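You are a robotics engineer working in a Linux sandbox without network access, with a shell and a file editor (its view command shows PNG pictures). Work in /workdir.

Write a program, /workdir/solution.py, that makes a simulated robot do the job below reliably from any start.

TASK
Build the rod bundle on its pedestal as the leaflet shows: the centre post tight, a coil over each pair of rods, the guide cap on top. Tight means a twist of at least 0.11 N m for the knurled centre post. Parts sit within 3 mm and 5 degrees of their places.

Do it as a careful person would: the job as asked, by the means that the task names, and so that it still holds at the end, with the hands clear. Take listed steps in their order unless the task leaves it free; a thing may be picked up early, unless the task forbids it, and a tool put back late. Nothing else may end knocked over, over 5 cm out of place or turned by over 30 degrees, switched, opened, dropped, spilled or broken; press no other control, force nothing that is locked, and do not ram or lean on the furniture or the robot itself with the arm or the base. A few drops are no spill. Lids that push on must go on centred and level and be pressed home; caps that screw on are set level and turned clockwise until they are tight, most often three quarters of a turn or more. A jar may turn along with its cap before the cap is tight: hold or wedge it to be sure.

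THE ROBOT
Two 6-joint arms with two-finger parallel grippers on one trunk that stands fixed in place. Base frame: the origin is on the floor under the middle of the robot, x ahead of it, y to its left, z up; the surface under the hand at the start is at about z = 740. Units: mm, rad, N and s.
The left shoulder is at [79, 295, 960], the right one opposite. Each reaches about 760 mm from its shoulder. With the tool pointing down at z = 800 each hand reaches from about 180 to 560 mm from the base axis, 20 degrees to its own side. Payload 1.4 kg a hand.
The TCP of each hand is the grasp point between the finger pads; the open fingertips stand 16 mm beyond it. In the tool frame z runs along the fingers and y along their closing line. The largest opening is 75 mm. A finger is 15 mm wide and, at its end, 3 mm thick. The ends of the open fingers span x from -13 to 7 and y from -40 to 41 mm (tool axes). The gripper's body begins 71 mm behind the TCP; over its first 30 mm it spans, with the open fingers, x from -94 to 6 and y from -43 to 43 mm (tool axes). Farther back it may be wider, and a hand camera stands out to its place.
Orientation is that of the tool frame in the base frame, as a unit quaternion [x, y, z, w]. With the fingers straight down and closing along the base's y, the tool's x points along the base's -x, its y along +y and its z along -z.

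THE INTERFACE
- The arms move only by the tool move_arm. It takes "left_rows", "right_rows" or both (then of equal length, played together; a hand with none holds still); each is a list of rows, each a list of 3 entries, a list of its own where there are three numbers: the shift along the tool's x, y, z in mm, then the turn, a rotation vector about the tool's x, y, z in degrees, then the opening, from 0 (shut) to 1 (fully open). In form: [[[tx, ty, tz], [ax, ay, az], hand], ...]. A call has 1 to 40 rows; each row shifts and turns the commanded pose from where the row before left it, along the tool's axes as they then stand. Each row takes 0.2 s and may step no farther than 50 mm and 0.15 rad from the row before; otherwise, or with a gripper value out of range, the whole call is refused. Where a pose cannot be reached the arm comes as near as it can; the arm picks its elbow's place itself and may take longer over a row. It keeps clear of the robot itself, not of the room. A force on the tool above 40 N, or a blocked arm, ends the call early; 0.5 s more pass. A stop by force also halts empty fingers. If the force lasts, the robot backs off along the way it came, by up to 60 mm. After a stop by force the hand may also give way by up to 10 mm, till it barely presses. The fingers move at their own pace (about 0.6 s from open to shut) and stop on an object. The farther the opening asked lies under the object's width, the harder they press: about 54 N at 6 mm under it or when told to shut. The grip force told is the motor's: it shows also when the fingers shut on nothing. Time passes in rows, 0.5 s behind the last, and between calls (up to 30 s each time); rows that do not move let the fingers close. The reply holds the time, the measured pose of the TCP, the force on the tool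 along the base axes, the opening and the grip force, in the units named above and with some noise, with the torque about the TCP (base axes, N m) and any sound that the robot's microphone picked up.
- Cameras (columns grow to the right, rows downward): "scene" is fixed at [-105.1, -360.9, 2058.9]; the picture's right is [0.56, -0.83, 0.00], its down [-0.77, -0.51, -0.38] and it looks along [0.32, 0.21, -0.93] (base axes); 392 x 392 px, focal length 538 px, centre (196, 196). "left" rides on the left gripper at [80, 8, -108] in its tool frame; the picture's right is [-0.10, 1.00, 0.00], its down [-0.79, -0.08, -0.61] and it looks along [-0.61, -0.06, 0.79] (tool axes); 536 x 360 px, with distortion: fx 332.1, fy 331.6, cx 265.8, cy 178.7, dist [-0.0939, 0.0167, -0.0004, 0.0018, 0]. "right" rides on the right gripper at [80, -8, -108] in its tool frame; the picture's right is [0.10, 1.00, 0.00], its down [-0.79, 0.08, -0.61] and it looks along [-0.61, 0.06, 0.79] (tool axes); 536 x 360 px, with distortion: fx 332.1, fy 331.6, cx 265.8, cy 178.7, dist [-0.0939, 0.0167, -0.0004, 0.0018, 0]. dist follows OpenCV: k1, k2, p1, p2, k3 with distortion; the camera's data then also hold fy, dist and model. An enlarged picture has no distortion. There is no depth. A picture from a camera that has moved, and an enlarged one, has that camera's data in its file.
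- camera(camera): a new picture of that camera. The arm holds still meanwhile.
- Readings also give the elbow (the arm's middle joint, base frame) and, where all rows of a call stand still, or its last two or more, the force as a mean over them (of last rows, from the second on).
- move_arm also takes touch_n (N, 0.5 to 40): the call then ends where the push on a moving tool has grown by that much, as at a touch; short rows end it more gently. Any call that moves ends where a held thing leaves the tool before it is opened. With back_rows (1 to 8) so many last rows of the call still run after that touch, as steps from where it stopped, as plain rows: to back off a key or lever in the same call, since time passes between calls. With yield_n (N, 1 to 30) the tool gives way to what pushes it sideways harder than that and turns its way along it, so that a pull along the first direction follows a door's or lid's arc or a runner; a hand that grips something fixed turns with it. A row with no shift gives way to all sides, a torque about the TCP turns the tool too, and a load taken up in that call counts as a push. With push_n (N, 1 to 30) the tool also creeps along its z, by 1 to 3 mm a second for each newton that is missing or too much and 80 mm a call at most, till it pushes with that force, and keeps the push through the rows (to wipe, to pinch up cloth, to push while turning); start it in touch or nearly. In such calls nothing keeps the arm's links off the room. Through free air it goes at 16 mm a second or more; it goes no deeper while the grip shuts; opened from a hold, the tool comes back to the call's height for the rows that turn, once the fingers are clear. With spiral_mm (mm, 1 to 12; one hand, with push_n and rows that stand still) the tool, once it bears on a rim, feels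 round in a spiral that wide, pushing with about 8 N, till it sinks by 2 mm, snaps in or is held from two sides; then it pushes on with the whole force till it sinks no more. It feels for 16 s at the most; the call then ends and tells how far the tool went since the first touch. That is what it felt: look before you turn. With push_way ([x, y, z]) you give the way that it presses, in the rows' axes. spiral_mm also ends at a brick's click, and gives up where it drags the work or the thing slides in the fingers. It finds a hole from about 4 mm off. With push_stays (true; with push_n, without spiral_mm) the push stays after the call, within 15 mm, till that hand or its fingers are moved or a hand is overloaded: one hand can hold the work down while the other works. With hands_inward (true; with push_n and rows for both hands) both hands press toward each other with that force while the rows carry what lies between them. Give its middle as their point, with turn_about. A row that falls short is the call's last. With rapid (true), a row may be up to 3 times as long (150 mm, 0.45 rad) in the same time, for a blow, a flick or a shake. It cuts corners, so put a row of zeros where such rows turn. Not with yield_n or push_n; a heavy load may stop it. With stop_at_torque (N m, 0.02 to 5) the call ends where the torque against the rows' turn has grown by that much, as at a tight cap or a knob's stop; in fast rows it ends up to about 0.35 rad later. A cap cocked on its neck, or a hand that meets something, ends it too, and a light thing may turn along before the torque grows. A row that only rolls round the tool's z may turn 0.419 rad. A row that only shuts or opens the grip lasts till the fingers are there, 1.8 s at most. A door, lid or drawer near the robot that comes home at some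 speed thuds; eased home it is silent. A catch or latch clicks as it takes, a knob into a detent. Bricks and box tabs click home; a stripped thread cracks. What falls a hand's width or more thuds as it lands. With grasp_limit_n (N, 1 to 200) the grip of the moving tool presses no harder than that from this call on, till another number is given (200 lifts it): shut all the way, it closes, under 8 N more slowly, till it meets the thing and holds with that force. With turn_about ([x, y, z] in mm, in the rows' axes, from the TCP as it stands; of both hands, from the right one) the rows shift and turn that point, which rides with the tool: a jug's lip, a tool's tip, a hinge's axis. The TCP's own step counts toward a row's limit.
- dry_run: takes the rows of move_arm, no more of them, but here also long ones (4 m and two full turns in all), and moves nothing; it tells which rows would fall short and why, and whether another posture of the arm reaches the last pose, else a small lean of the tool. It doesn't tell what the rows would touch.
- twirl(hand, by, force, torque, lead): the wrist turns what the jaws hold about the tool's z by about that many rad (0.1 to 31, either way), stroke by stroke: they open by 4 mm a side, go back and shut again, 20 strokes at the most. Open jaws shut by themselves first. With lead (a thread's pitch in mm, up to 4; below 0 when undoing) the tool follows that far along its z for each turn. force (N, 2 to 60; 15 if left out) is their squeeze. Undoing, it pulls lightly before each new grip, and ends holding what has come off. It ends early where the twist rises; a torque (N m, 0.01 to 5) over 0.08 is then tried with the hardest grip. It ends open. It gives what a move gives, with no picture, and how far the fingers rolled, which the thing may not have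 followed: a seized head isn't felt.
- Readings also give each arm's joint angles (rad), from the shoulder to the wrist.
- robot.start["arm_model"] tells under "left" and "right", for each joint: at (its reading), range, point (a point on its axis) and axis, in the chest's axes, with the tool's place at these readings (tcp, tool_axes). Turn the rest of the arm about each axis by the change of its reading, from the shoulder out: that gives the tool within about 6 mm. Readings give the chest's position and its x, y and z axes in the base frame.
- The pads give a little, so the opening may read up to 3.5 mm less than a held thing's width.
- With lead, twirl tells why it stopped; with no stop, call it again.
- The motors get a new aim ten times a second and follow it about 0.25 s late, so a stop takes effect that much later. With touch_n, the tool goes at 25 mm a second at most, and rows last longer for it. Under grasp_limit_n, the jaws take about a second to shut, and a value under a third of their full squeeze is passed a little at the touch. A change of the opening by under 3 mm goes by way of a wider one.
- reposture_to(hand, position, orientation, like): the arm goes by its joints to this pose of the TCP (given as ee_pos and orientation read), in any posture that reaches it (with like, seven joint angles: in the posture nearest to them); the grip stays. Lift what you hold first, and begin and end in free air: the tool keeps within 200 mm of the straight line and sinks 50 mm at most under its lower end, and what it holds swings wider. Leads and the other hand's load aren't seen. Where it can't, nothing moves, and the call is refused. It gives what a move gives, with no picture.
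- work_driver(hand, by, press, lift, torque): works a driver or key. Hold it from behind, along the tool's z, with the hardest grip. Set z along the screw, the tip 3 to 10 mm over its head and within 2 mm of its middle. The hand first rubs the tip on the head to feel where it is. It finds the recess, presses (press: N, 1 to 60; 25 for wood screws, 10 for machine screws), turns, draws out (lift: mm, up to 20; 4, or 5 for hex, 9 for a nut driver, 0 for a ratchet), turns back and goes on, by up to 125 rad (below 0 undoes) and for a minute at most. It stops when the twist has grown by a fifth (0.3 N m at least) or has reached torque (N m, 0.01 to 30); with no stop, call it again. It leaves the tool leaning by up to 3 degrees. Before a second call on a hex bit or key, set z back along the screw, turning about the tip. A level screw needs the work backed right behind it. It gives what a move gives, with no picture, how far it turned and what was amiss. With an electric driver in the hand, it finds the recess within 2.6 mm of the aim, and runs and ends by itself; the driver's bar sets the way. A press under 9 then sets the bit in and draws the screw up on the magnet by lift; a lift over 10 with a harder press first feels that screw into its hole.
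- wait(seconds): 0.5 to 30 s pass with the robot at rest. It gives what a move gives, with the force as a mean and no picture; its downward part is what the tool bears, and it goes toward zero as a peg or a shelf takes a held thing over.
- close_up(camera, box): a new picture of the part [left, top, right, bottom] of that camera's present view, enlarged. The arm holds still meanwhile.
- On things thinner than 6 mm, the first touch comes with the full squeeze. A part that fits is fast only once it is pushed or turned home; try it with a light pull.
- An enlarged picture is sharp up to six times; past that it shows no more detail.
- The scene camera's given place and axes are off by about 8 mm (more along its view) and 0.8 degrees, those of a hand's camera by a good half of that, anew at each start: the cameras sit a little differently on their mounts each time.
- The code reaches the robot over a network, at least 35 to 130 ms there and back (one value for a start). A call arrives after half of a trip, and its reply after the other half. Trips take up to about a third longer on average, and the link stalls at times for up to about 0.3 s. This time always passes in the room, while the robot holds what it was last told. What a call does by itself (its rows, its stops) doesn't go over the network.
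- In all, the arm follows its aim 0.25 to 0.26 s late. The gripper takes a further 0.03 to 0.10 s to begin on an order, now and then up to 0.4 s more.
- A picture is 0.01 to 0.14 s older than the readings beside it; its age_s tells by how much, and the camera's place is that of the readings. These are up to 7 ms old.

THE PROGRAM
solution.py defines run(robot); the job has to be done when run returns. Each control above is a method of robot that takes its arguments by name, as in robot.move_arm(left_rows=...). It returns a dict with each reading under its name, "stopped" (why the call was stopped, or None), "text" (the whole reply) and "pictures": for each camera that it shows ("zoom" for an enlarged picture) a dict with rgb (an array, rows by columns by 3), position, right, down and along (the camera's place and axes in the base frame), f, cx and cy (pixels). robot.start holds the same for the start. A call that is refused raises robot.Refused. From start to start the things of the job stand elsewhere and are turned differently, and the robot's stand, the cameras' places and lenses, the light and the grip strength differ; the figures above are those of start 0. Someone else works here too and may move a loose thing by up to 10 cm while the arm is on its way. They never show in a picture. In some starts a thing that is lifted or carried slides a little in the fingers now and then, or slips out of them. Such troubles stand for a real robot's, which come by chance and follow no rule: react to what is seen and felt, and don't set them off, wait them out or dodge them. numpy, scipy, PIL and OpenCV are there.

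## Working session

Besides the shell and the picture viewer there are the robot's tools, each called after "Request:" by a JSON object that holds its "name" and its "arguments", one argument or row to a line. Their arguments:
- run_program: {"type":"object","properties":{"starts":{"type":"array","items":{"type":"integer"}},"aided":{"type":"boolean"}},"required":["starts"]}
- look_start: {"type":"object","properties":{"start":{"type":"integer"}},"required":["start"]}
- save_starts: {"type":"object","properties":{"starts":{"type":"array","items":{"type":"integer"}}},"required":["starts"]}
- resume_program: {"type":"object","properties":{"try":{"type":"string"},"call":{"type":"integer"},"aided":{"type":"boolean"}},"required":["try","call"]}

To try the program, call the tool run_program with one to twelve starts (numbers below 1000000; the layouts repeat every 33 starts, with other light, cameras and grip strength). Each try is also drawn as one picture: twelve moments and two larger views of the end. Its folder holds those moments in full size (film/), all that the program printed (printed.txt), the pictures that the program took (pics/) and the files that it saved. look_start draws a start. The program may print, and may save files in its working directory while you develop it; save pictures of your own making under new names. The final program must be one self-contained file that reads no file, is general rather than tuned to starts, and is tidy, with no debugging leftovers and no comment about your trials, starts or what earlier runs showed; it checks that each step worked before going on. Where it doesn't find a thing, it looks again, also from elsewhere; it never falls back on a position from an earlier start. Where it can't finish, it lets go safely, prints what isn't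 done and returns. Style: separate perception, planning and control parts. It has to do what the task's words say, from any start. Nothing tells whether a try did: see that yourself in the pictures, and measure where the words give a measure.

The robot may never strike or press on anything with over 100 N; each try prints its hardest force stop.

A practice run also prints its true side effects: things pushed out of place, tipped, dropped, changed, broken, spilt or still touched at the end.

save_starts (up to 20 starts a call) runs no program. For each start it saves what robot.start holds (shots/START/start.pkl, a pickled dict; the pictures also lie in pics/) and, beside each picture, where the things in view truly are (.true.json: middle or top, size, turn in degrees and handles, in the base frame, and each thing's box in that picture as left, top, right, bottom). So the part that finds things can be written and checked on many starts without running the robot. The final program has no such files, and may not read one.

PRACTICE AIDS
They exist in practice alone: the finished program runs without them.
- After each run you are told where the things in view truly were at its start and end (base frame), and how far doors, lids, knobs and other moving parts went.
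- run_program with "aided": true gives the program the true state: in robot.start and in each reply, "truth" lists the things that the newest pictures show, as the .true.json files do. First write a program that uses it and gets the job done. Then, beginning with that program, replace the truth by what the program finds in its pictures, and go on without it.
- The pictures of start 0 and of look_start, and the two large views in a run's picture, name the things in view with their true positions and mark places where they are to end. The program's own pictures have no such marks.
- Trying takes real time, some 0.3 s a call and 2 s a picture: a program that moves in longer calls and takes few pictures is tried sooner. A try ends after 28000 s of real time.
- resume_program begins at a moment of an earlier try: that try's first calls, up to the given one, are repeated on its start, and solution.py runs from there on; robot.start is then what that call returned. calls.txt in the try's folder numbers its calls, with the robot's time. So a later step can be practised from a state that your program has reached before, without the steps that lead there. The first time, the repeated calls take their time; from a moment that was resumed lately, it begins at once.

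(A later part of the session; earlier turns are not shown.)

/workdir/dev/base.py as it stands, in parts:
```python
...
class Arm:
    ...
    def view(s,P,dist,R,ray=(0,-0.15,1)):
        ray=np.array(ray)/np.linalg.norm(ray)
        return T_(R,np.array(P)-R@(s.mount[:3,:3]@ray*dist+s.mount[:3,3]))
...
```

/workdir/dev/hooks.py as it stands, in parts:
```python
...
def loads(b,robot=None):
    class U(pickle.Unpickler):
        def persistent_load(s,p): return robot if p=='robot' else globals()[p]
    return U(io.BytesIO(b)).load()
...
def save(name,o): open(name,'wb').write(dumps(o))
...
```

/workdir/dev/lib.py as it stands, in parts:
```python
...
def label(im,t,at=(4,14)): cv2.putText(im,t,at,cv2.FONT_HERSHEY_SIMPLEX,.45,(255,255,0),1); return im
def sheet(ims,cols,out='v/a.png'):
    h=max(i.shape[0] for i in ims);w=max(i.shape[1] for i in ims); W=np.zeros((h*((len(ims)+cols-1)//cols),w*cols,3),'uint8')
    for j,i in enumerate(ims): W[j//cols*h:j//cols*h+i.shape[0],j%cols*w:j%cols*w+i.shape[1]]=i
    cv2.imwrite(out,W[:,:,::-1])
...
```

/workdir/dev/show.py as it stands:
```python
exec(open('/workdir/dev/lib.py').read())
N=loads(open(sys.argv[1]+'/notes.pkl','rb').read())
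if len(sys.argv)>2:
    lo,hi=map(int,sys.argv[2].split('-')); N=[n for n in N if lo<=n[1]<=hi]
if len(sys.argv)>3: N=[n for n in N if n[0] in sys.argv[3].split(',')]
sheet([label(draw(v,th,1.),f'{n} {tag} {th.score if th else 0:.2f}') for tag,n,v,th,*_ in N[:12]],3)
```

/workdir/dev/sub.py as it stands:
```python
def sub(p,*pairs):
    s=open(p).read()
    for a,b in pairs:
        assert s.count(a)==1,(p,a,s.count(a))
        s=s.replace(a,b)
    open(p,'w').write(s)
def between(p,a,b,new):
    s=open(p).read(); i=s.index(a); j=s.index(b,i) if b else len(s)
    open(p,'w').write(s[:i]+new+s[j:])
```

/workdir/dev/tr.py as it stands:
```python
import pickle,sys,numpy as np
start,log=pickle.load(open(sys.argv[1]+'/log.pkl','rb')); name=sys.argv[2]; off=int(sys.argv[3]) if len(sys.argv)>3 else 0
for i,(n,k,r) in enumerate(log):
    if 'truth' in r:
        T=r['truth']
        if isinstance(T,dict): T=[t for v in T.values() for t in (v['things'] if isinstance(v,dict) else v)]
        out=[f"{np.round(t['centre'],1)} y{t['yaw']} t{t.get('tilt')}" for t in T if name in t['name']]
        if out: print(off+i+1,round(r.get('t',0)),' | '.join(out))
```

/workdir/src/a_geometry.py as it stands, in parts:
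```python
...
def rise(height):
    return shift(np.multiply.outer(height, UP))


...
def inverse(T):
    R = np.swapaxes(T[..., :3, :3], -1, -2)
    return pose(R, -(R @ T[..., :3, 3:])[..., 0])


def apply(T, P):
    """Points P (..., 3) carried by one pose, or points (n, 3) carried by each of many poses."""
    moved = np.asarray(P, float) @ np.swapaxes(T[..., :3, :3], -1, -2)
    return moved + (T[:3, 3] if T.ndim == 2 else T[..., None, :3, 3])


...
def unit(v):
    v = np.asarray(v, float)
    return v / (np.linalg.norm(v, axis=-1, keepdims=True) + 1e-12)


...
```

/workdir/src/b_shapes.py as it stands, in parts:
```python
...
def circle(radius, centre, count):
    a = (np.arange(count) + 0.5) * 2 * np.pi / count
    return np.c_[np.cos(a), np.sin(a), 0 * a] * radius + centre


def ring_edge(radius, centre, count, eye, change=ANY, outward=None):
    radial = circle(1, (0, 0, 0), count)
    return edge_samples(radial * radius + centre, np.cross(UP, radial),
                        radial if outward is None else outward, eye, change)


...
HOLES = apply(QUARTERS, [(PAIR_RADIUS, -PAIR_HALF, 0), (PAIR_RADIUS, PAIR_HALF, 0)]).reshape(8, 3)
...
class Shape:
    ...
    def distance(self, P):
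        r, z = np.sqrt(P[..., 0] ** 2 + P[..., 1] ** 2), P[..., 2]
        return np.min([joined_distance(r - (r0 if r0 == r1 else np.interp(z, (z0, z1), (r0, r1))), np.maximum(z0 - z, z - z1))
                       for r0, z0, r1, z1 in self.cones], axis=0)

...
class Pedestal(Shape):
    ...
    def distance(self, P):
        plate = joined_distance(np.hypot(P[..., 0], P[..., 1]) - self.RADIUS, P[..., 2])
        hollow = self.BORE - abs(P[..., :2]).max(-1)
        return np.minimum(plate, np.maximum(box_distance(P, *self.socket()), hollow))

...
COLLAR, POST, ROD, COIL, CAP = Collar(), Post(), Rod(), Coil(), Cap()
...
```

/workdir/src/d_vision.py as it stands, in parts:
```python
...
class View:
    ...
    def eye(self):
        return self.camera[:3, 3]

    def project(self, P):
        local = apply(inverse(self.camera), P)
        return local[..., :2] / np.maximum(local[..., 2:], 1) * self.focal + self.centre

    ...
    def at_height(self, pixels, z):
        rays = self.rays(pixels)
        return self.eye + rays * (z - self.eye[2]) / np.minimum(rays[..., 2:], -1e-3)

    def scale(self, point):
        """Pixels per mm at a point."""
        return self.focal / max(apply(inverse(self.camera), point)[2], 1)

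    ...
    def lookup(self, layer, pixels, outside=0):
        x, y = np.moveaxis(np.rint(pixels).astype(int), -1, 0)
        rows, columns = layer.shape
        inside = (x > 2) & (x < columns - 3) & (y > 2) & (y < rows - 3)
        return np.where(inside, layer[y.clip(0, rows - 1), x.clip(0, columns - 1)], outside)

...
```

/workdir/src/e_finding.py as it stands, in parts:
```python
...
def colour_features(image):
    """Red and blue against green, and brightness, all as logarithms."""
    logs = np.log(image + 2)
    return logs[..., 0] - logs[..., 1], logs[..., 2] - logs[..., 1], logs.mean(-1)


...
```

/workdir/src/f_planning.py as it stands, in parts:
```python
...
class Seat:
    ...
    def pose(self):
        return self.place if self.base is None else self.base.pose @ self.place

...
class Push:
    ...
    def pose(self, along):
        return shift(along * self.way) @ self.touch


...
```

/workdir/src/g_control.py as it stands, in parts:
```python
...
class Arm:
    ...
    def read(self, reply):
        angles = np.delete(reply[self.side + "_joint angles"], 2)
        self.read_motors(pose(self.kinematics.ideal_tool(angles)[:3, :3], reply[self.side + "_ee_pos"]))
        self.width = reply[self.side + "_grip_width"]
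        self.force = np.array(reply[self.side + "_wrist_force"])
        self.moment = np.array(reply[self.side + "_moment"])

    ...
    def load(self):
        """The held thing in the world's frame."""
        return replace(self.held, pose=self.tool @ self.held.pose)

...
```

View /workdir/runs/028_start38/film.png

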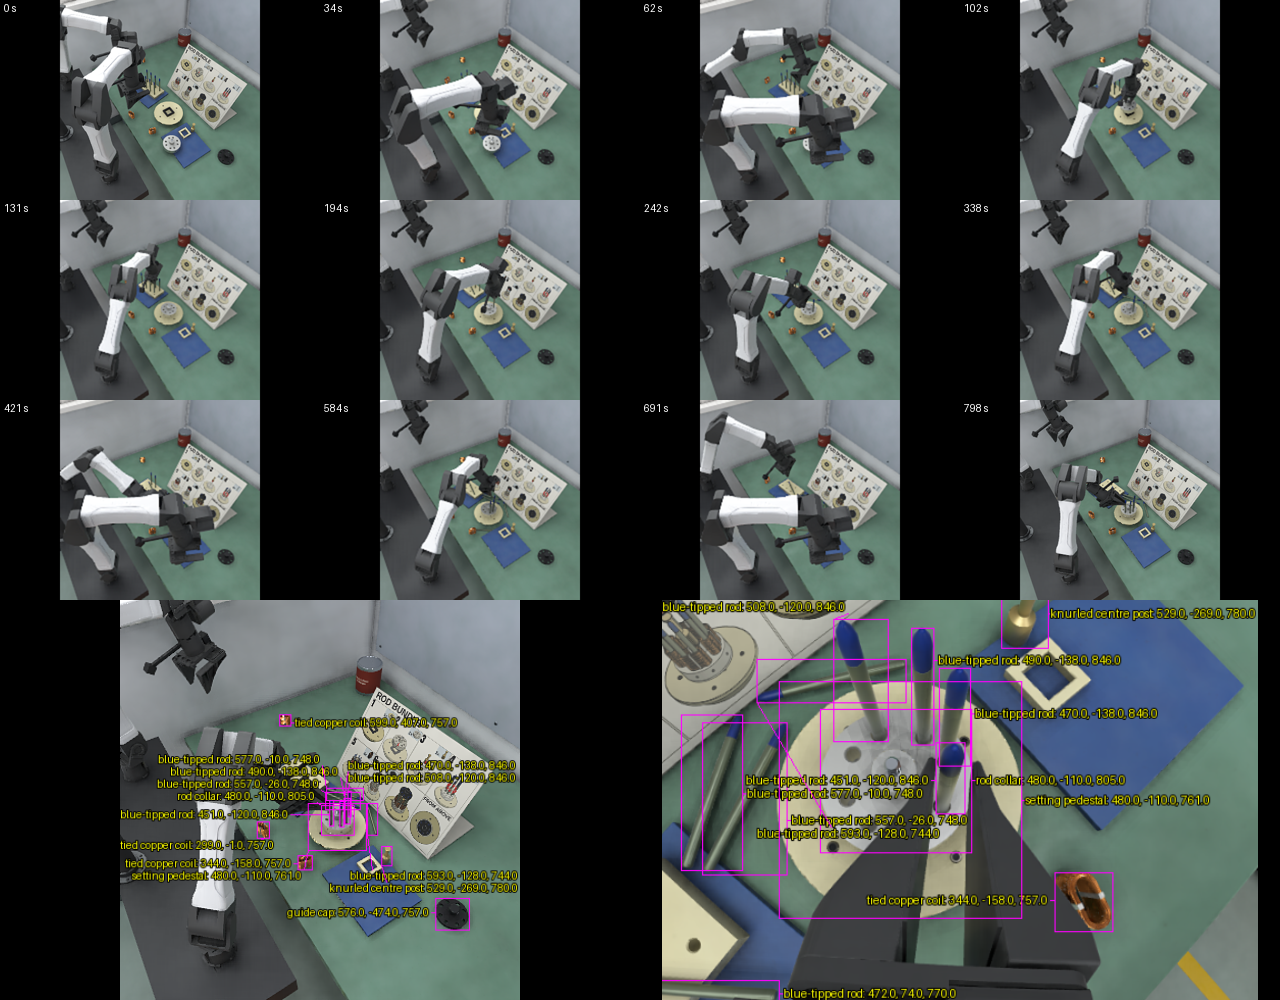

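```bash
cd /workdir && python dev/tr.py runs/028_start38 "tipped" | awk '$1>=221 && $1<=302' | cut -c1-330 | head -60; python dev/show.py runs/028_start38 223-265 held
```

```text
221 382 [568. -14. 748.] y-146.0 t94 | [ 508. -119.  846.] y-151.0 t0 | [ 490. -138.  846.] y-76.0 t0 | [501. 116. 770.] y-12.0 t90 | [509. 174. 850.] y-79.0 t0 | [518. 140. 810.] y-78.0 t0 | [525. 103. 810.] y-78.0 t0 | [ 592. -128.  744.] y-24.0 t90
222 391 [568. -14. 748.] y-146.0 t94 | [ 508. -119.  846.] y-151.0 t0 | [ 490. -138.  846.] y-76.0 t0 | [501. 116. 770.] y-12.0 t90 | [ 479. -140.  896.] y-3.0 t2 | [518. 140. 810.] y-78.0 t0 | [525. 103. 810.] y-78.0 t0 | [ 592. -128.  744.] y-24.0 t90
223 0 [568. -14. 748.] y-146.0 t94 | [ 508. -119.  846.] y-151.0 t0 | [ 490. -138.  846.] y-76.0 t0 | [501. 116. 770.] y-12.0 t90 | [ 479. -140.  896.] y-3.0 t2 | [518. 140. 810.] y-78.0 t0 | [525. 103. 810.] y-78.0 t0 | [ 592. -128.  744.] y-24.0 t90
224 394 [568. -14. 748.] y-146.0 t94 | [ 508. -119.  846.] y-151.0 t0 | [ 490. -138.  846.] y-76.0 t0 | [501. 116. 770.] y-12.0 t90 | [ 478. -141.  866.] y-3.0 t2 | [518. 140. 810.] y-78.0 t0 | [525. 103. 810.] y-78.0 t0 | [ 592. -128.  744.] y-24.0 t90
225 0 [568. -14. 748.] y-146.0 t94 | [ 508. -119.  846.] y-151.0 t0 | [ 490. -138.  846.] y-76.0 t0 | [501. 116. 770.] y-12.0 t90 | [ 478. -141.  866.] y-3.0 t2 | [518. 140. 810.] y-78.0 t0 | [525. 103. 810.] y-78.0 t0 | [ 592. -128.  744.] y-24.0 t90
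226 396 [568. -14. 748.] y-146.0 t94 | [ 508. -119.  846.] y-151.0 t0 | [ 490. -138.  846.] y-76.0 t0 | [501. 116. 770.] y-12.0 t90 | [ 478. -139.  866.] y-4.0 t2 | [518. 140. 810.] y-78.0 t0 | [525. 103. 810.] y-78.0 t0 | [ 592. -128.  744.] y-24.0 t90
227 397 [568. -14. 748.] y-146.0 t94 | [ 508. -119.  846.] y-151.0 t0 | [ 490. -138.  846.] y-76.0 t0 | [501. 116. 770.] y-12.0 t90 | [ 478. -139.  866.] y-4.0 t2 | [518. 140. 810.] y-78.0 t0 | [525. 103. 810.] y-78.0 t0 | [ 592. -128.  744.] y-24.0 t90
228 0 [568. -14. 748.] y-146.0 t94 | [ 508. -119.  846.] y-151.0 t0 | [ 490. -138.  846.] y-76.0 t0 | [501. 116. 770.] y-12.0 t90 | [ 478. -139.  866.] y-4.0 t2 | [518. 140. 810.] y-78.0 t0 | [525. 103. 810.] y-78.0 t0 | [ 592. -128.  744.] y-24.0 t90
229 399 [568. -14. 748.] y-146.0 t94 | [ 508. -119.  846.] y-151.0 t0 | [ 490. -138.  846.] y-76.0 t0 | [501. 116. 770.] y-12.0 t90 | [ 480. -137.  866.] y-3.0 t2 | [518. 140. 810.] y-78.0 t0 | [525. 103. 810.] y-78.0 t0 | [ 592. -128.  744.] y-24.0 t90
230 400 [568. -14. 748.] y-146.0 t94 | [ 508. -119.  846.] y-151.0 t0 | [ 490. -138.  846.] y-76.0 t0 | [501. 116. 770.] y-12.0 t90 | [ 480. -137.  866.] y-3.0 t2 | [518. 140. 810.] y-78.0 t0 | [525. 103. 810.] y-78.0 t0 | [ 592. -128.  744.] y-24.0 t90
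231 0 [568. -14. 748.] y-146.0 t94 | [ 508. -119.  846.] y-151.0 t0 | [ 490. -138.  846.] y-76.0 t0 | [501. 116. 770.] y-12.0 t90 | [ 480. -137.  866.] y-3.0 t2 | [518. 140. 810.] y-78.0 t0 | [525. 103. 810.] y-78.0 t0 | [ 592. -128.  744.] y-24.0 t90
232 402 [568. -14. 748.] y-146.0 t94 | [ 508. -119.  846.] y-151.0 t0 | [ 490. -138.  846.] y-76.0 t0 | [501. 116. 770.] y-12.0 t90 | [ 474. -131.  867.] y-3.0 t2 | [518. 140. 810.] y-78.0 t0 | [525. 103. 810.] y-78.0 t0 | [ 592. -128.  744.] y-24.0 t90
233 403 [568. -14. 748.] y-146.0 t94 | [ 508. -119.  846.] y-151.0 t0 | [ 490. -138.  846.] y-76.0 t0 | [501. 116. 770.] y-12.0 t90 | [ 473. -130.  874.] y-4.0 t3 | [518. 140. 810.] y-78.0 t0 | [525. 103. 810.] y-78.0 t0 | [ 592. -128.  744.] y-24.0 t90
234 404 [568. -14. 748.] y-146.0 t94 | [ 508. -119.  846.] y-151.0 t0 | [ 491. -138.  846.] y-77.0 t1 | [501. 116. 770.] y-12.0 t90 | [ 475. -141.  887.] y-4.0 t9 | [518. 140. 810.] y-78.0 t0 | [525. 103. 810.] y-78.0 t0 | [ 592. -128.  744.] y-24.0 t90
235 0 [568. -14. 748.] y-146.0 t94 | [ 508. -119.  846.] y-151.0 t0 | [ 491. -138.  846.] y-77.0 t1 | [501. 116. 770.] y-12.0 t90 | [ 475. -141.  887.] y-4.0 t9 | [518. 140. 810.] y-78.0 t0 | [525. 103. 810.] y-78.0 t0 | [ 592. -128.  744.] y-24.0 t90
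236 406 [568. -14. 748.] y-146.0 t94 | [ 509. -119.  846.] y-151.0 t0 | [ 491. -137.  846.] y-77.0 t2 | [501. 116. 770.] y-12.0 t90 | [ 475. -143.  865.] y-5.0 t10 | [518. 140. 810.] y-78.0 t0 | [525. 103. 810.] y-78.0 t0 | [ 592. -128.  744.] y-24.0 t90
237 0 [568. -14. 748.] y-146.0 t94 | [ 509. -119.  846.] y-151.0 t0 | [ 491. -137.  846.] y-77.0 t2 | [501. 116. 770.] y-12.0 t90 | [ 475. -143.  865.] y-5.0 t10 | [518. 140. 810.] y-78.0 t0 | [525. 103. 810.] y-78.0 t0 | [ 592. -128.  744.] y-24.0 t90
238 409 [568. -14. 748.] y-146.0 t94 | [ 509. -119.  846.] y-151.0 t0 | [ 490. -139.  846.] y-79.0 t1 | [501. 116. 770.] y-12.0 t90 | [ 479. -132.  866.] y-3.0 t10 | [518. 140. 810.] y-78.0 t0 | [525. 103. 810.] y-78.0 t0 | [ 592. -128.  744.] y-24.0 t90
239 0 [568. -14. 748.] y-146.0 t94 | [ 509. -119.  846.] y-151.0 t0 | [ 490. -139.  846.] y-79.0 t1 | [501. 116. 770.] y-12.0 t90 | [ 479. -132.  866.] y-3.0 t10 | [518. 140. 810.] y-78.0 t0 | [525. 103. 810.] y-78.0 t0 | [ 592. -128.  744.] y-24.0 t90
240 411 [568. -14. 748.] y-146.0 t94 | [ 509. -120.  846.] y-151.0 t0 | [ 491. -140.  846.] y-78.0 t2 | [501. 116. 770.] y-12.0 t90 | [ 476. -134.  865.] y-4.0 t11 | [518. 140. 810.] y-78.0 t0 | [525. 103. 810.] y-78.0 t0 | [ 592. -128.  744.] y-24.0 t90
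241 0 [568. -14. 748.] y-146.0 t94 | [ 509. -120.  846.] y-151.0 t0 | [ 491. -140.  846.] y-78.0 t2 | [501. 116. 770.] y-12.0 t90 | [ 476. -134.  865.] y-4.0 t11 | [518. 140. 810.] y-78.0 t0 | [525. 103. 810.] y-78.0 t0 | [ 592. -128.  744.] y-24.0 t90
242 414 [568. -14. 748.] y-146.0 t94 | [ 509. -120.  846.] y-151.0 t0 | [ 491. -140.  846.] y-78.0 t2 | [501. 116. 770.] y-12.0 t90 | [ 474. -138.  865.] y-5.0 t10 | [518. 140. 810.] y-78.0 t0 | [525. 103. 810.] y-78.0 t0 | [ 592. -128.  744.] y-24.0 t90
243 0 [568. -14. 748.] y-146.0 t94 | [ 509. -120.  846.] y-151.0 t0 | [ 491. -140.  846.] y-78.0 t2 | [501. 116. 770.] y-12.0 t90 | [ 474. -138.  865.] y-5.0 t10 | [518. 140. 810.] y-78.0 t0 | [525. 103. 810.] y-78.0 t0 | [ 592. -128.  744.] y-24.0 t90
244 416 [568. -14. 748.] y-146.0 t94 | [ 509. -120.  846.] y-151.0 t0 | [ 490. -138.  846.] y-77.0 t0 | [501. 116. 770.] y-12.0 t90 | [ 477. -151.  865.] y-4.0 t10 | [518. 140. 810.] y-78.0 t0 | [525. 103. 810.] y-78.0 t0 | [ 592. -128.  744.] y-24.0 t90
245 0 [568. -14. 748.] y-146.0 t94 | [ 509. -120.  846.] y-151.0 t0 | [ 490. -138.  846.] y-77.0 t0 | [501. 116. 770.] y-12.0 t90 | [ 477. -151.  865.] y-4.0 t10 | [518. 140. 810.] y-78.0 t0 | [525. 103. 810.] y-78.0 t0 | [ 592. -128.  744.] y-24.0 t90
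246 419 [568. -14. 748.] y-146.0 t94 | [ 509. -120.  846.] y-151.0 t0 | [ 490. -139.  846.] y-77.0 t0 | [501. 116. 770.] y-12.0 t90 | [ 476. -145.  865.] y-4.0 t11 | [518. 140. 810.] y-78.0 t0 | [525. 103. 810.] y-78.0 t0 | [ 592. -128.  744.] y-24.0 t90
247 0 [568. -14. 748.] y-146.0 t94 | [ 509. -120.  846.] y-151.0 t0 | [ 490. -139.  846.] y-77.0 t0 | [501. 116. 770.] y-12.0 t90 | [ 476. -145.  865.] y-4.0 t11 | [518. 140. 810.] y-78.0 t0 | [525. 103. 810.] y-78.0 t0 | [ 592. -128.  744.] y-24.0 t90
248 421 [568. -14. 748.] y-146.0 t94 | [ 509. -120.  846.] y-151.0 t0 | [ 492. -138.  846.] y-75.0 t2 | [501. 116. 770.] y-12.0 t90 | [ 473. -142.  865.] y-3.0 t12 | [518. 140. 810.] y-78.0 t0 | [525. 103. 810.] y-78.0 t0 | [ 592. -128.  744.] y-24.0 t90
249 422 [568. -14. 748.] y-146.0 t94 | [ 509. -120.  846.] y-151.0 t0 | [ 492. -138.  846.] y-76.0 t2 | [501. 116. 770.] y-12.0 t90 | [ 474. -143.  865.] y-3.0 t12 | [518. 140. 810.] y-78.0 t0 | [525. 103. 810.] y-78.0 t0 | [ 592. -128.  744.] y-24.0 t90
250 0 [568. -14. 748.] y-146.0 t94 | [ 509. -120.  846.] y-151.0 t0 | [ 491. -138.  846.] y-76.0 t2 | [501. 116. 770.] y-12.0 t90 | [ 474. -143.  865.] y-3.0 t12 | [518. 140. 810.] y-78.0 t0 | [525. 103. 810.] y-78.0 t0 | [ 592. -128.  744.] y-24.0 t90
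251 423 [568. -14. 748.] y-146.0 t94 | [ 509. -120.  846.] y-151.0 t0 | [ 491. -138.  846.] y-76.0 t1 | [501. 116. 770.] y-12.0 t90 | [ 476. -144.  865.] y-3.0 t13 | [518. 140. 810.] y-78.0 t0 | [525. 103. 810.] y-78.0 t0 | [ 592. -128.  744.] y-24.0 t90
252 425 [568. -14. 748.] y-146.0 t94 | [ 509. -120.  846.] y-151.0 t0 | [ 491. -139.  846.] y-78.0 t1 | [501. 116. 770.] y-12.0 t90 | [ 472. -137.  866.] y-4.0 t10 | [518. 140. 810.] y-78.0 t0 | [525. 103. 810.] y-78.0 t0 | [ 592. -128.  744.] y-24.0 t90
253 426 [568. -14. 748.] y-146.0 t94 | [ 509. -120.  846.] y-151.0 t0 | [ 490. -139.  846.] y-78.0 t0 | [501. 116. 770.] y-12.0 t90 | [ 473. -133.  872.] y-3.0 t10 | [518. 140. 810.] y-78.0 t0 | [525. 103. 810.] y-78.0 t0 | [ 592. -128.  744.] y-24.0 t90
254 427 [568. -14. 748.] y-146.0 t94 | [ 509. -120.  846.] y-151.0 t0 | [ 492. -138.  846.] y-78.0 t2 | [501. 116. 770.] y-12.0 t90 | [ 479. -141.  908.] y-4.0 t6 | [518. 140. 810.] y-78.0 t0 | [525. 103. 810.] y-78.0 t0 | [ 592. -128.  744.] y-24.0 t90
255 0 [568. -14. 748.] y-146.0 t94 | [ 509. -120.  846.] y-151.0 t0 | [ 492. -138.  846.] y-78.0 t2 | [501. 116. 770.] y-12.0 t90 | [ 479. -141.  908.] y-4.0 t6 | [518. 140. 810.] y-78.0 t0 | [525. 103. 810.] y-78.0 t0 | [ 592. -128.  744.] y-24.0 t90
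256 429 [568. -14. 748.] y-146.0 t94 | [ 509. -120.  846.] y-151.0 t0 | [ 491. -139.  846.] y-78.0 t0 | [501. 116. 770.] y-12.0 t90 | [ 478. -140.  866.] y-4.0 t5 | [518. 140. 810.] y-78.0 t0 | [525. 103. 810.] y-78.0 t0 | [ 592. -128.  744.] y-24.0 t90
257 0 [568. -14. 748.] y-146.0 t94 | [ 509. -120.  846.] y-151.0 t0 | [ 491. -139.  846.] y-78.0 t0 | [501. 116. 770.] y-12.0 t90 | [ 478. -140.  866.] y-4.0 t5 | [518. 140. 810.] y-78.0 t0 | [525. 103. 810.] y-78.0 t0 | [ 592. -128.  744.] y-24.0 t90
258 432 [568. -14. 748.] y-146.0 t94 | [ 509. -120.  846.] y-151.0 t0 | [ 492. -139.  846.] y-77.0 t2 | [501. 116. 770.] y-12.0 t90 | [ 477. -140.  866.] y-4.0 t6 | [518. 140. 810.] y-78.0 t0 | [525. 103. 810.] y-78.0 t0 | [ 592. -128.  744.] y-24.0 t90
259 433 [568. -14. 748.] y-146.0 t94 | [ 509. -120.  846.] y-151.0 t0 | [ 492. -139.  846.] y-77.0 t2 | [501. 116. 770.] y-12.0 t90 | [ 477. -140.  866.] y-4.0 t6 | [518. 140. 810.] y-78.0 t0 | [525. 103. 810.] y-78.0 t0 | [ 592. -128.  744.] y-24.0 t90
260 0 [568. -14. 748.] y-146.0 t94 | [ 509. -120.  846.] y-151.0 t0 | [ 492. -139.  846.] y-77.0 t2 | [501. 116. 770.] y-12.0 t90 | [ 477. -140.  866.] y-4.0 t6 | [518. 140. 810.] y-78.0 t0 | [525. 103. 810.] y-78.0 t0 | [ 592. -128.  744.] y-24.0 t90
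261 434 [568. -14. 748.] y-146.0 t94 | [ 509. -120.  846.] y-151.0 t0 | [ 492. -139.  846.] y-77.0 t2 | [501. 116. 770.] y-12.0 t90 | [ 477. -140.  866.] y-4.0 t6 | [518. 140. 810.] y-78.0 t0 | [525. 103. 810.] y-78.0 t0 | [ 592. -128.  744.] y-24.0 t90
262 434 [568. -14. 748.] y-146.0 t94 | [ 509. -120.  846.] y-151.0 t0 | [ 491. -138.  846.] y-77.0 t1 | [501. 116. 770.] y-12.0 t90 | [ 477. -140.  866.] y-4.0 t6 | [518. 140. 810.] y-78.0 t0 | [525. 103. 810.] y-78.0 t0 | [ 592. -128.  744.] y-24.0 t90
263 436 [568. -14. 748.] y-146.0 t94 | [ 509. -120.  846.] y-151.0 t0 | [ 490. -138.  846.] y-77.0 t0 | [501. 116. 770.] y-12.0 t90 | [ 392. -171.  748.] y49.0 t91 | [518. 140. 810.] y-78.0 t0 | [525. 103. 810.] y-78.0 t0 | [ 592. -128.  744.] y-24.0 t90
264 438 [568. -14. 748.] y-146.0 t94 | [ 509. -120.  846.] y-151.0 t0 | [ 490. -139.  846.] y-77.0 t0 | [501. 116. 770.] y-12.0 t90 | [ 392. -172.  744.] y55.0 t90 | [518. 140. 810.] y-78.0 t0 | [525. 103. 810.] y-78.0 t0 | [ 592. -128.  744.] y-24.0 t90
265 0 [568. -14. 748.] y-146.0 t94 | [ 509. -120.  846.] y-151.0 t0 | [ 490. -139.  846.] y-77.0 t0 | [501. 116. 770.] y-12.0 t90 | [ 392. -172.  744.] y55.0 t90 | [518. 140. 810.] y-78.0 t0 | [525. 103. 810.] y-78.0 t0 | [ 592. -128.  744.] y-24.0 t90
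266 440 [568. -14. 748.] y-146.0 t94 | [ 509. -120.  846.] y-151.0 t0 | [ 490. -139.  846.] y-77.0 t0 | [501. 116. 770.] y-12.0 t90 | [ 392. -172.  744.] y55.0 t90 | [518. 140. 810.] y-78.0 t0 | [525. 103. 810.] y-78.0 t0 | [ 592. -128.  744.] y-24.0 t90
267 443 [568. -14. 748.] y-146.0 t94 | [ 509. -120.  846.] y-151.0 t0 | [ 490. -139.  846.] y-77.0 t0 | [501. 116. 770.] y-12.0 t90 | [ 392. -172.  744.] y55.0 t90 | [518. 140. 810.] y-78.0 t0 | [525. 103. 810.] y-78.0 t0 | [ 592. -128.  744.] y-24.0 t90
268 0 [568. -14. 748.] y-146.0 t94 | [ 509. -120.  846.] y-151.0 t0 | [ 490. -139.  846.] y-77.0 t0 | [501. 116. 770.] y-12.0 t90 | [ 392. -172.  744.] y55.0 t90 | [518. 140. 810.] y-78.0 t0 | [525. 103. 810.] y-78.0 t0 | [ 592. -128.  744.] y-24.0 t90
269 446 [568. -14. 748.] y-146.0 t94 | [ 509. -120.  846.] y-151.0 t0 | [ 490. -139.  846.] y-77.0 t0 | [501. 116. 770.] y-12.0 t90 | [ 392. -172.  744.] y55.0 t90 | [518. 140. 810.] y-78.0 t0 | [525. 103. 810.] y-78.0 t0 | [ 592. -128.  744.] y-24.0 t90
270 0 [568. -14. 748.] y-146.0 t94 | [ 509. -120.  846.] y-151.0 t0 | [ 490. -139.  846.] y-77.0 t0 | [501. 116. 770.] y-12.0 t90 | [ 392. -172.  744.] y55.0 t90 | [518. 140. 810.] y-78.0 t0 | [525. 103. 810.] y-78.0 t0 | [ 592. -128.  744.] y-24.0 t90
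271 449 [568. -14. 748.] y-146.0 t94 | [ 509. -120.  846.] y-151.0 t0 | [ 490. -139.  846.] y-77.0 t0 | [501. 116. 770.] y-12.0 t90 | [ 392. -172.  744.] y55.0 t90 | [518. 140. 810.] y-78.0 t0 | [525. 103. 810.] y-78.0 t0 | [ 592. -128.  744.] y-24.0 t90
272 0 [568. -14. 748.] y-146.0 t94 | [ 509. -120.  846.] y-151.0 t0 | [ 490. -139.  846.] y-77.0 t0 | [501. 116. 770.] y-12.0 t90 | [ 392. -172.  744.] y55.0 t90 | [518. 140. 810.] y-78.0 t0 | [525. 103. 810.] y-78.0 t0 | [ 592. -128.  744.] y-24.0 t90
273 452 [568. -14. 748.] y-146.0 t94 | [ 509. -120.  846.] y-151.0 t0 | [ 490. -139.  846.] y-77.0 t0 | [501. 116. 770.] y-12.0 t90 | [ 392. -172.  744.] y55.0 t90 | [518. 140. 810.] y-78.0 t0 | [525. 103. 810.] y-78.0 t0 | [ 592. -128.  744.] y-24.0 t90
274 0 [568. -14. 748.] y-146.0 t94 | [ 509. -120.  846.] y-151.0 t0 | [ 490. -139.  846.] y-77.0 t0 | [501. 116. 770.] y-12.0 t90 | [ 392. -172.  744.] y55.0 t90 | [518. 140. 810.] y-78.0 t0 | [525. 103. 810.] y-78.0 t0 | [ 592. -128.  744.] y-24.0 t90
275 457 [568. -14. 748.] y-146.0 t94 | [ 509. -120.  846.] y-151.0 t0 | [ 490. -139.  846.] y-77.0 t0 | [501. 116. 770.] y-12.0 t90 | [ 392. -172.  744.] y55.0 t90 | [518. 140. 810.] y-78.0 t0 | [525. 103. 810.] y-78.0 t0 | [ 592. -128.  744.] y-24.0 t90
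276 460 [568. -14. 748.] y-146.0 t94 | [ 509. -120.  846.] y-151.0 t0 | [ 490. -139.  846.] y-77.0 t0 | [501. 116. 770.] y-12.0 t90 | [ 392. -172.  744.] y55.0 t90 | [518. 140. 810.] y-78.0 t0 | [525. 103. 810.] y-78.0 t0 | [ 592. -128.  744.] y-24.0 t90
277 0 [568. -14. 748.] y-146.0 t94 | [ 509. -120.  846.] y-151.0 t0 | [ 490. -139.  846.] y-77.0 t0 | [501. 116. 770.] y-12.0 t90 | [ 392. -172.  744.] y55.0 t90 | [518. 140. 810.] y-78.0 t0 | [525. 103. 810.] y-78.0 t0 | [ 592. -128.  744.] y-24.0 t90
278 464 [568. -14. 748.] y-146.0 t94 | [ 509. -120.  846.] y-151.0 t0 | [ 490. -139.  846.] y-77.0 t0 | [501. 116. 770.] y-12.0 t90 | [ 392. -172.  744.] y55.0 t90 | [518. 140. 810.] y-78.0 t0 | [525. 103. 810.] y-78.0 t0 | [ 592. -128.  744.] y-24.0 t90
279 0 [568. -14. 748.] y-146.0 t94 | [ 509. -120.  846.] y-151.0 t0 | [ 490. -139.  846.] y-77.0 t0 | [501. 116. 770.] y-12.0 t90 | [ 392. -172.  744.] y55.0 t90 | [518. 140. 810.] y-78.0 t0 | [525. 103. 810.] y-78.0 t0 | [ 592. -128.  744.] y-24.0 t90
280 466 [568. -14. 748.] y-146.0 t94 | [ 509. -120.  846.] y-151.0 t0 | [ 490. -139.  846.] y-77.0 t0 | [501. 116. 770.] y-12.0 t90 | [ 392. -172.  744.] y55.0 t90 | [518. 140. 810.] y-78.0 t0 | [525. 103. 810.] y-78.0 t0 | [ 592. -128.  744.] y-24.0 t90
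```

View /workdir/v/a.png

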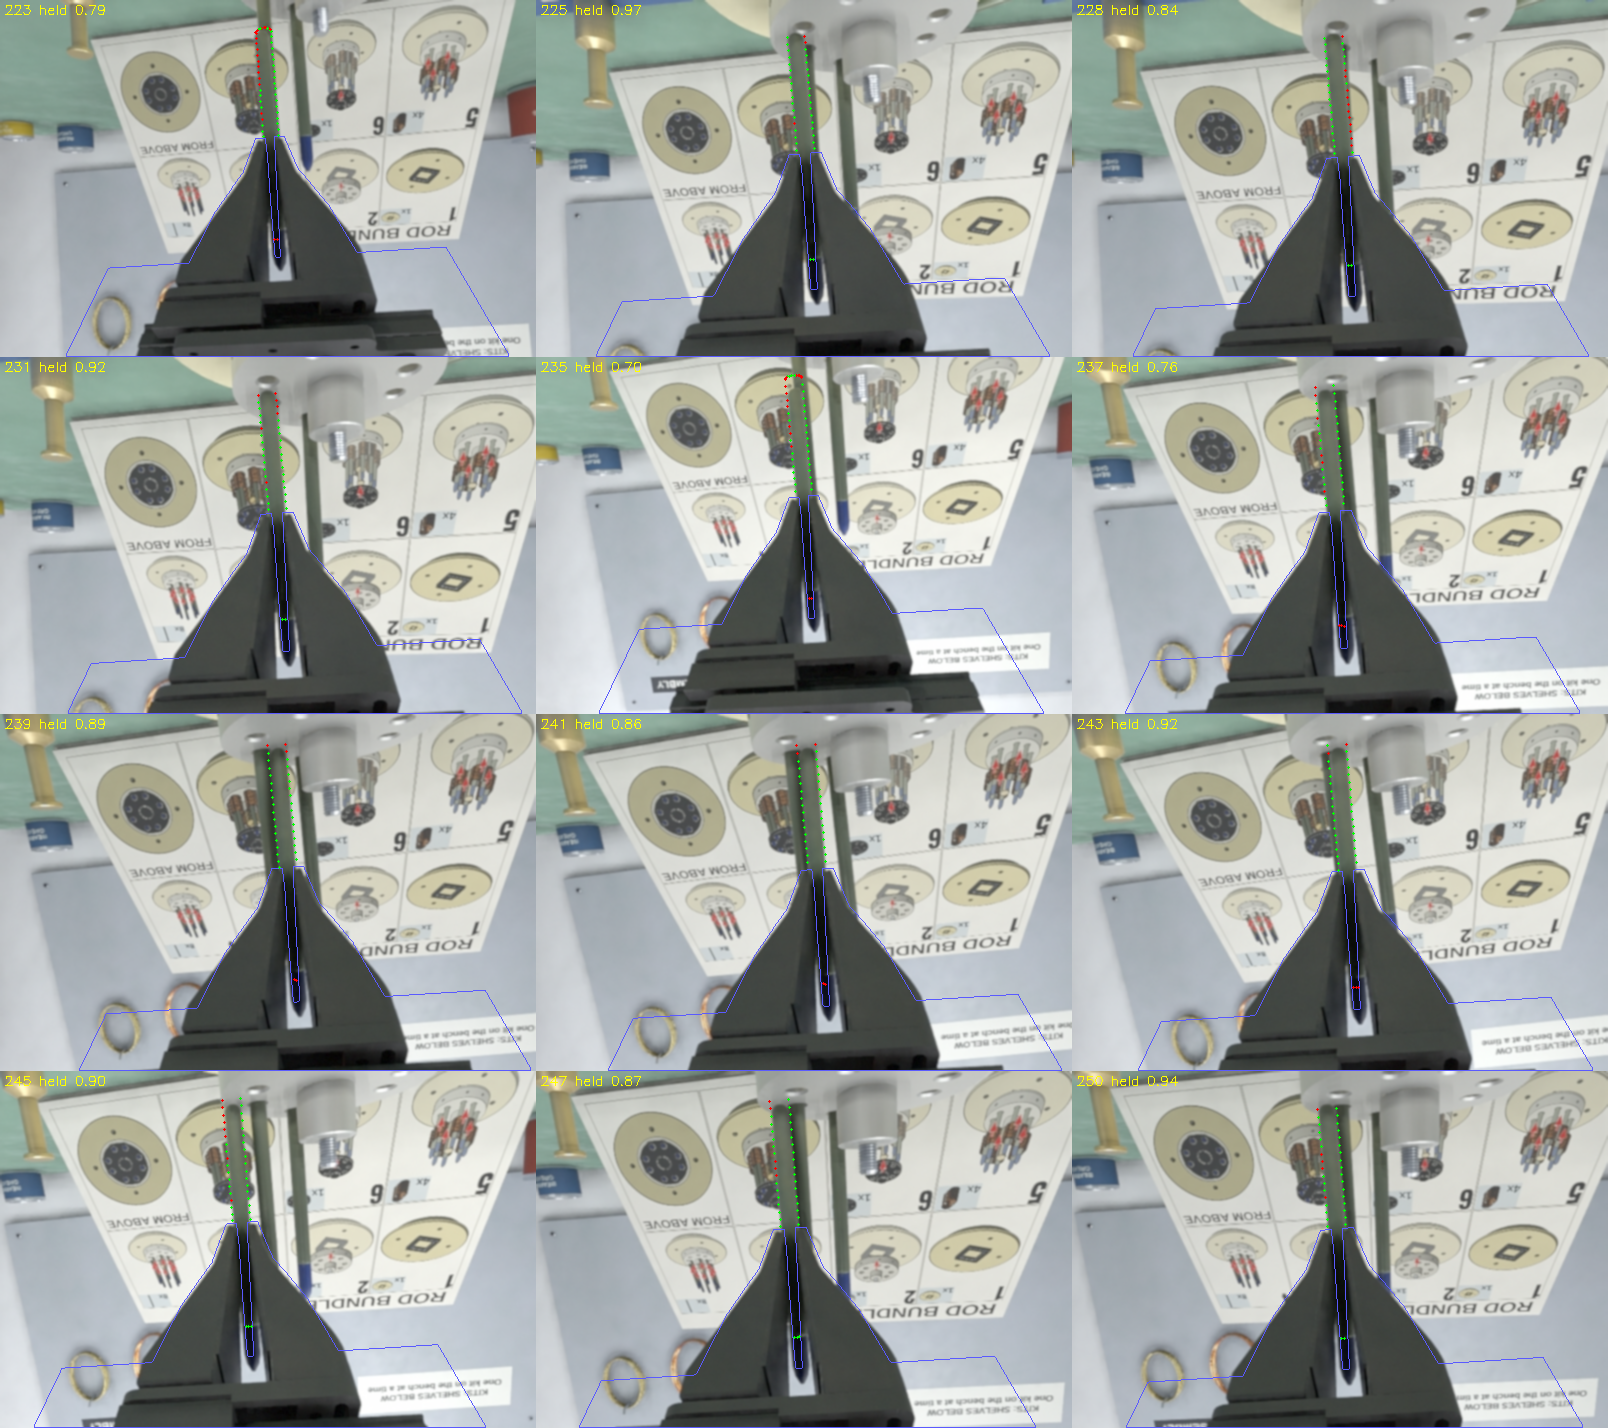

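```bash
cd /workdir && cat > dev/q1.py <<'E'
exec(open('/workdir/dev/lib.py').read())
# collect pictures taken right after a peck with a rod
D=[]
for run in sorted(glob.glob('runs/02[2-8]_*')):
    if not os.path.exists(run+'/notes.pkl'): continue
    try: N=loads(open(run+'/notes.pkl','rb').read()); start,log=pickle.load(open(run+'/log.pkl','rb'))
    except Exception as e: print(run,e); continue
    txt=open(run+'/printed.txt').read().split('\n')
    import re
    first=min([int(m.group(1)) for m in (re.match(r'\[(\d+) ',l) for l in txt) if m] or [0])
    last=max([int(m.group(1)) for m in (re.match(r'\[(\d+) ',l) for l in txt) if m] or [0])
    off=0 if first<20 else None
    pecks={int(m.group(1)) for m in (re.match(r'\[(\d+) \d+s\] (peck|more)',l) for l in txt) if m}
    k=0
    for i,(tag,n,v,th,x) in enumerate(N):
        if tag=='held' and th.shape is ROD and n-1 in pecks:
            col=next((t for g,m,_,t,_ in N[i+1:i+3] if g=='see' and m==n),None)
            tr=None
            if off is not None and 'truth' in log[n-1][2]:
                T=log[n-1][2]['truth']; rods=[t for t in T if 'tipped' in t['name']]
                tr=min(rods,key=lambda t:distance(t['centre'],th.middle)); 
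            if col is not None: D.append(dict(run=run[5:],n=n,v=v,rod=th,col=col,tr=tr)); k+=1
    print(run,k)
save('dev/pecks.pkl',D)
E
python dev/q1.py; cat > dev/q2.py <<'E'
exec(open('/workdir/dev/lib.py').read())
D=loads(open('dev/pecks.pkl','rb').read())
ims=[]
for d in D:
    if d['tr'] is None or d['tr']['centre'][2]<864: continue
    v=d['v']; T=d['rod'].pose; level=d['col'].pose[2,3]
    p=T[:3,3]+T[:3,2]*(level-T[2,3])/T[2,2]; c=v.project(p); s=200/(36*v.scale(p))
    M=np.c_[np.eye(2)*s,100-c*s]; im=cv2.warpAffine(np.uint8(v.image.clip(0,255)),M,(200,200),flags=cv2.INTER_CUBIC)
    ims.append(label(im,f"{d['run'][:3]} {d['n']}"))
print(len(D),len(ims)); sheet(ims[:40],8)
E
python dev/q2.py
```

```text
runs/022_start29 4
runs/023_start29 0
runs/024_start29 0
runs/026_start18 0
runs/026_start25 0
runs/027_start51 0
runs/027_start58 7
runs/028_start38 19
30 17
```

View /workdir/v/a.png

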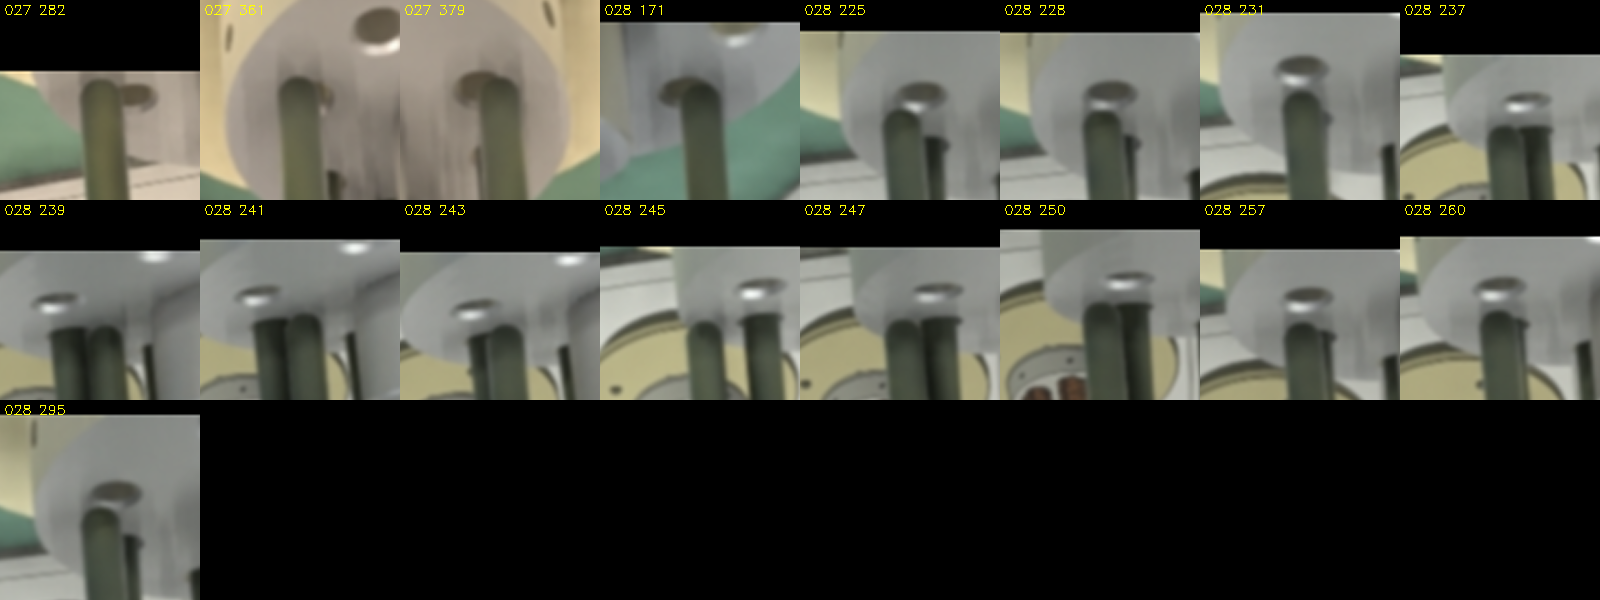

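```bash
cd /workdir && cat > dev/e35.py <<'E'
exec(open('dev/sub.py').read())
p='src/e_finding.py'
between(p,'def shows_foot','def with_foot_at','''def foot_on(view, T, level):
    """Where a rod near pose T meets a light face at a level: going down the rod, the first step to brighter."""
    slides = np.arange(12, -12, -0.2)
    starts = T @ rise((level - T[2, 3]) / T[2, 2] + slides)
    edges = ring_edge(ROD.RADIUS - 0.5, (0, 0, 0), 36, apply(inverse(T), view.eye))
    edges = edges[unit(edges[:, :3]) @ unit(apply(inverse(T), view.eye) * (1, 1, 0)) > 0.6]
    pixels, light = view.project(apply(starts, edges[:, :3])), colour_features(view.image)[2]
    profile = cv2.remap(light, np.float32(pixels), None, cv2.INTER_LINEAR).mean(1)
    steps = np.where(view.lookup(view.hidden, pixels, 1).any(1), np.nan, profile)
    steps = np.nan_to_num(steps[6:] - steps[:-6])
    peaks = np.flatnonzero((steps[1:-1] >= steps[:-2]) & (steps[1:-1] > steps[2:]) & (steps[2:] != 0)
                           & (steps[1:-1] > max(0.1, 0.4 * steps.max())))
    return view.at_height(view.project(starts[peaks[0] + 4, :3, 3]), level) if len(peaks) else None


''')
E
python dev/e35.py; cat > dev/q2.py <<'E'
exec(open('/workdir/dev/lib.py').read())
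D=loads(open('dev/pecks.pkl','rb').read())
ims=[]
for d in D:
    v=d['v']; T=d['rod'].pose; level=d['col'].pose[2,3]
    p=T[:3,3]+T[:3,2]*(level-T[2,3])/T[2,2]; c=v.project(p); s=200/(30*v.scale(p))
    M=np.c_[np.eye(2)*s,100-c*s]; im=cv2.warpAffine(np.uint8(v.image.clip(0,255)),M,(200,200),flags=cv2.INTER_CUBIC)
    f=foot_on(v,T,level); H=apply(d['col'].pose,HOLES); h=H[np.argmin(distance(H,p))]
    P=lambda X:np.int32(((v.project(X)-c)*s+100)*16)
    for q in P(circle(5,h,16)): cv2.circle(im,tuple(q),12,(0,255,255),-1,shift=4)
    if f is not None:
        for q in P(circle(3.2,f,16)): cv2.circle(im,tuple(q),12,(255,0,0),-1,shift=4)
    print(d['run'],d['n'],None if f is None else (f-h).round(1),'model',(T[:3,3]-h).round(1),'truth',d['tr'] and (d['tr']['centre'],d['tr']['tilt']),'hole',h.round(1))
    ims.append(label(im,f"{d['run'][:3]} {d['n']}"))
sheet(ims[:40],8)
E
python dev/q2.py
```

```text
022_start29 218 [-1.7 -3.1 -0. ] model [-0.3 -3.2 -0.7] truth None hole [374.7 -38.7 804.6]
022_start29 270 [-1.4  1.2 -0.2] model [-6.9  1.6  8.9] truth None hole [375.8  19.3 804.1]
022_start29 272 [ 8.2  0.1 -0.2] model [0.8 0.6 8.7] truth None hole [375.1  18.8 804.2]
022_start29 274 [13.   0.4 -0.3] model [8.7 0.7 7.8] truth None hole [374.5  17.4 804.6]
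027_start58 253 [-0.4 -1.6 -0. ] model [-0.4 -1.2 -0. ] truth ([557.0, -75.0, 856.0], 5) hole [566.2 -70.4 804.7]
027_start58 255 [-0.4 -1.7 -0.1] model [-0.2 -0.7 -1.2] truth ([557.0, -74.0, 855.0], 4) hole [565.7 -70.1 804.6]
027_start58 257 [-0.3 -1.5 -0.1] model [-0.1 -0.2 -2.7] truth ([557.0, -73.0, 853.0], 4) hole [566.  -70.1 804.6]
027_start58 260 [-0.4 -1.8 -0.1] model [ 0.1  0.9 -5.5] truth ([558.0, -72.0, 851.0], 3) hole [565.8 -70.2 804.5]
027_start58 282 None model [-1.1 -5.4 -1.2] truth ([530.0, -94.0, 866.0], 5) hole [548.3 -89.2 805.2]
027_start58 361 [-2.9  1.6  0. ] model [-1.  -0.6 -1.4] truth ([500.0, -70.0, 866.0], 3) hole [509.7 -69.7 804.8]
027_start58 379 [-0.1  3.3  0.1] model [ 2.7  3.1 -1.3] truth ([522.0, -29.0, 866.0], 3) hole [528.1 -31.6 805. ]
028_start38 118 [-1.5 -0.8  0.1] model [ 1.3  1.  -9.8] truth ([490.0, -138.0, 857.0], 1) hole [ 487.6 -136.3  805. ]
028_start38 171 [ 2.4  0.3 -0. ] model [ 3.4 -1.5 -0.8] truth ([511.0, -122.0, 866.0], 3) hole [ 504.4 -117.1  803.4]
028_start38 173 [-1.   1.3 -0. ] model [ 1.  -2.2 -4.3] truth ([508.0, -123.0, 862.0], 3) hole [ 505.3 -116.6  804.2]
028_start38 175 [-1.2  1.7  0.1] model [ 0.9 -1.8 -9.1] truth ([508.0, -122.0, 857.0], 3) hole [ 505.9 -116.4  804. ]
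028_start38 225 [ 7.7 -3.7  0. ] model [ 0.6 -3.6 -2.3] truth ([478.0, -141.0, 866.0], 2) hole [ 469.6 -134.5  803.7]
028_start38 228 [ 8.6 -2.  -0. ] model [ 1.4 -1.9 -2.4] truth ([478.0, -139.0, 866.0], 2) hole [ 468.8 -135.6  803.2]
028_start38 231 [ 4.2 -0.6  0.2] model [ 4.3 -0.8 -5.5] truth ([480.0, -137.0, 866.0], 2) hole [ 468.6 -136.   806. ]
028_start38 237 [17.1 -5.1  0.1] model [-2.4 -4.3  0.3] truth ([475.0, -143.0, 865.0], 10) hole [ 469.6 -135.   803.9]
028_start38 239 [21.7  7.2 -0. ] model [1.5 7.5 0.3] truth ([479.0, -132.0, 866.0], 10) hole [ 468.2 -136.9  803.9]
028_start38 241 [12.5  5.9  0.2] model [-0.8  6.3 -1.5] truth ([476.0, -134.0, 865.0], 11) hole [ 469.1 -137.2  805.3]
028_start38 243 [16.7  3.9 -0.1] model [-2.3  4.5  0.3] truth ([474.0, -138.0, 865.0], 10) hole [ 469.1 -137.   803.6]
028_start38 245 [ 20.5 -11.2   0. ] model [  2.9 -10.6  -4. ] truth ([477.0, -151.0, 865.0], 10) hole [ 468.8 -135.7  804. ]
028_start38 247 [19.7 -7.   0.1] model [ 2.5 -6.4 -3.8] truth ([476.0, -145.0, 865.0], 11) hole [ 468.8 -136.4  803.4]
028_start38 250 [11.6 -3.   0.1] model [ 5.  -3.  -6.3] truth ([474.0, -143.0, 865.0], 12) hole [ 468.9 -136.5  805.2]
028_start38 257 [14.5 -1.4  0.1] model [-0.  -1.  -2.8] truth ([478.0, -140.0, 866.0], 5) hole [ 468.6 -136.2  803.3]
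028_start38 260 [11.6  0.1  0.3] model [ 2.8  0.3 -4.7] truth ([477.0, -140.0, 866.0], 6) hole [ 467.7 -135.3  804.6]
028_start38 295 [ 7.5 -2.7  0. ] model [ 1.1 -2.6 -0.4] truth ([478.0, -141.0, 866.0], 1) hole [ 468.3 -136.7  803.6]
028_start38 297 [-1.7  0.2  0. ] model [ -5.    0.3 -14.3] truth ([472.0, -138.0, 852.0], 3) hole [ 468.2 -136.3  804.3]
028_start38 423 None model [ 1.1 -1.1 -9.9] truth ([452.0, -122.0, 853.0], 2) hole [ 451.2 -117.9  806.9]
```

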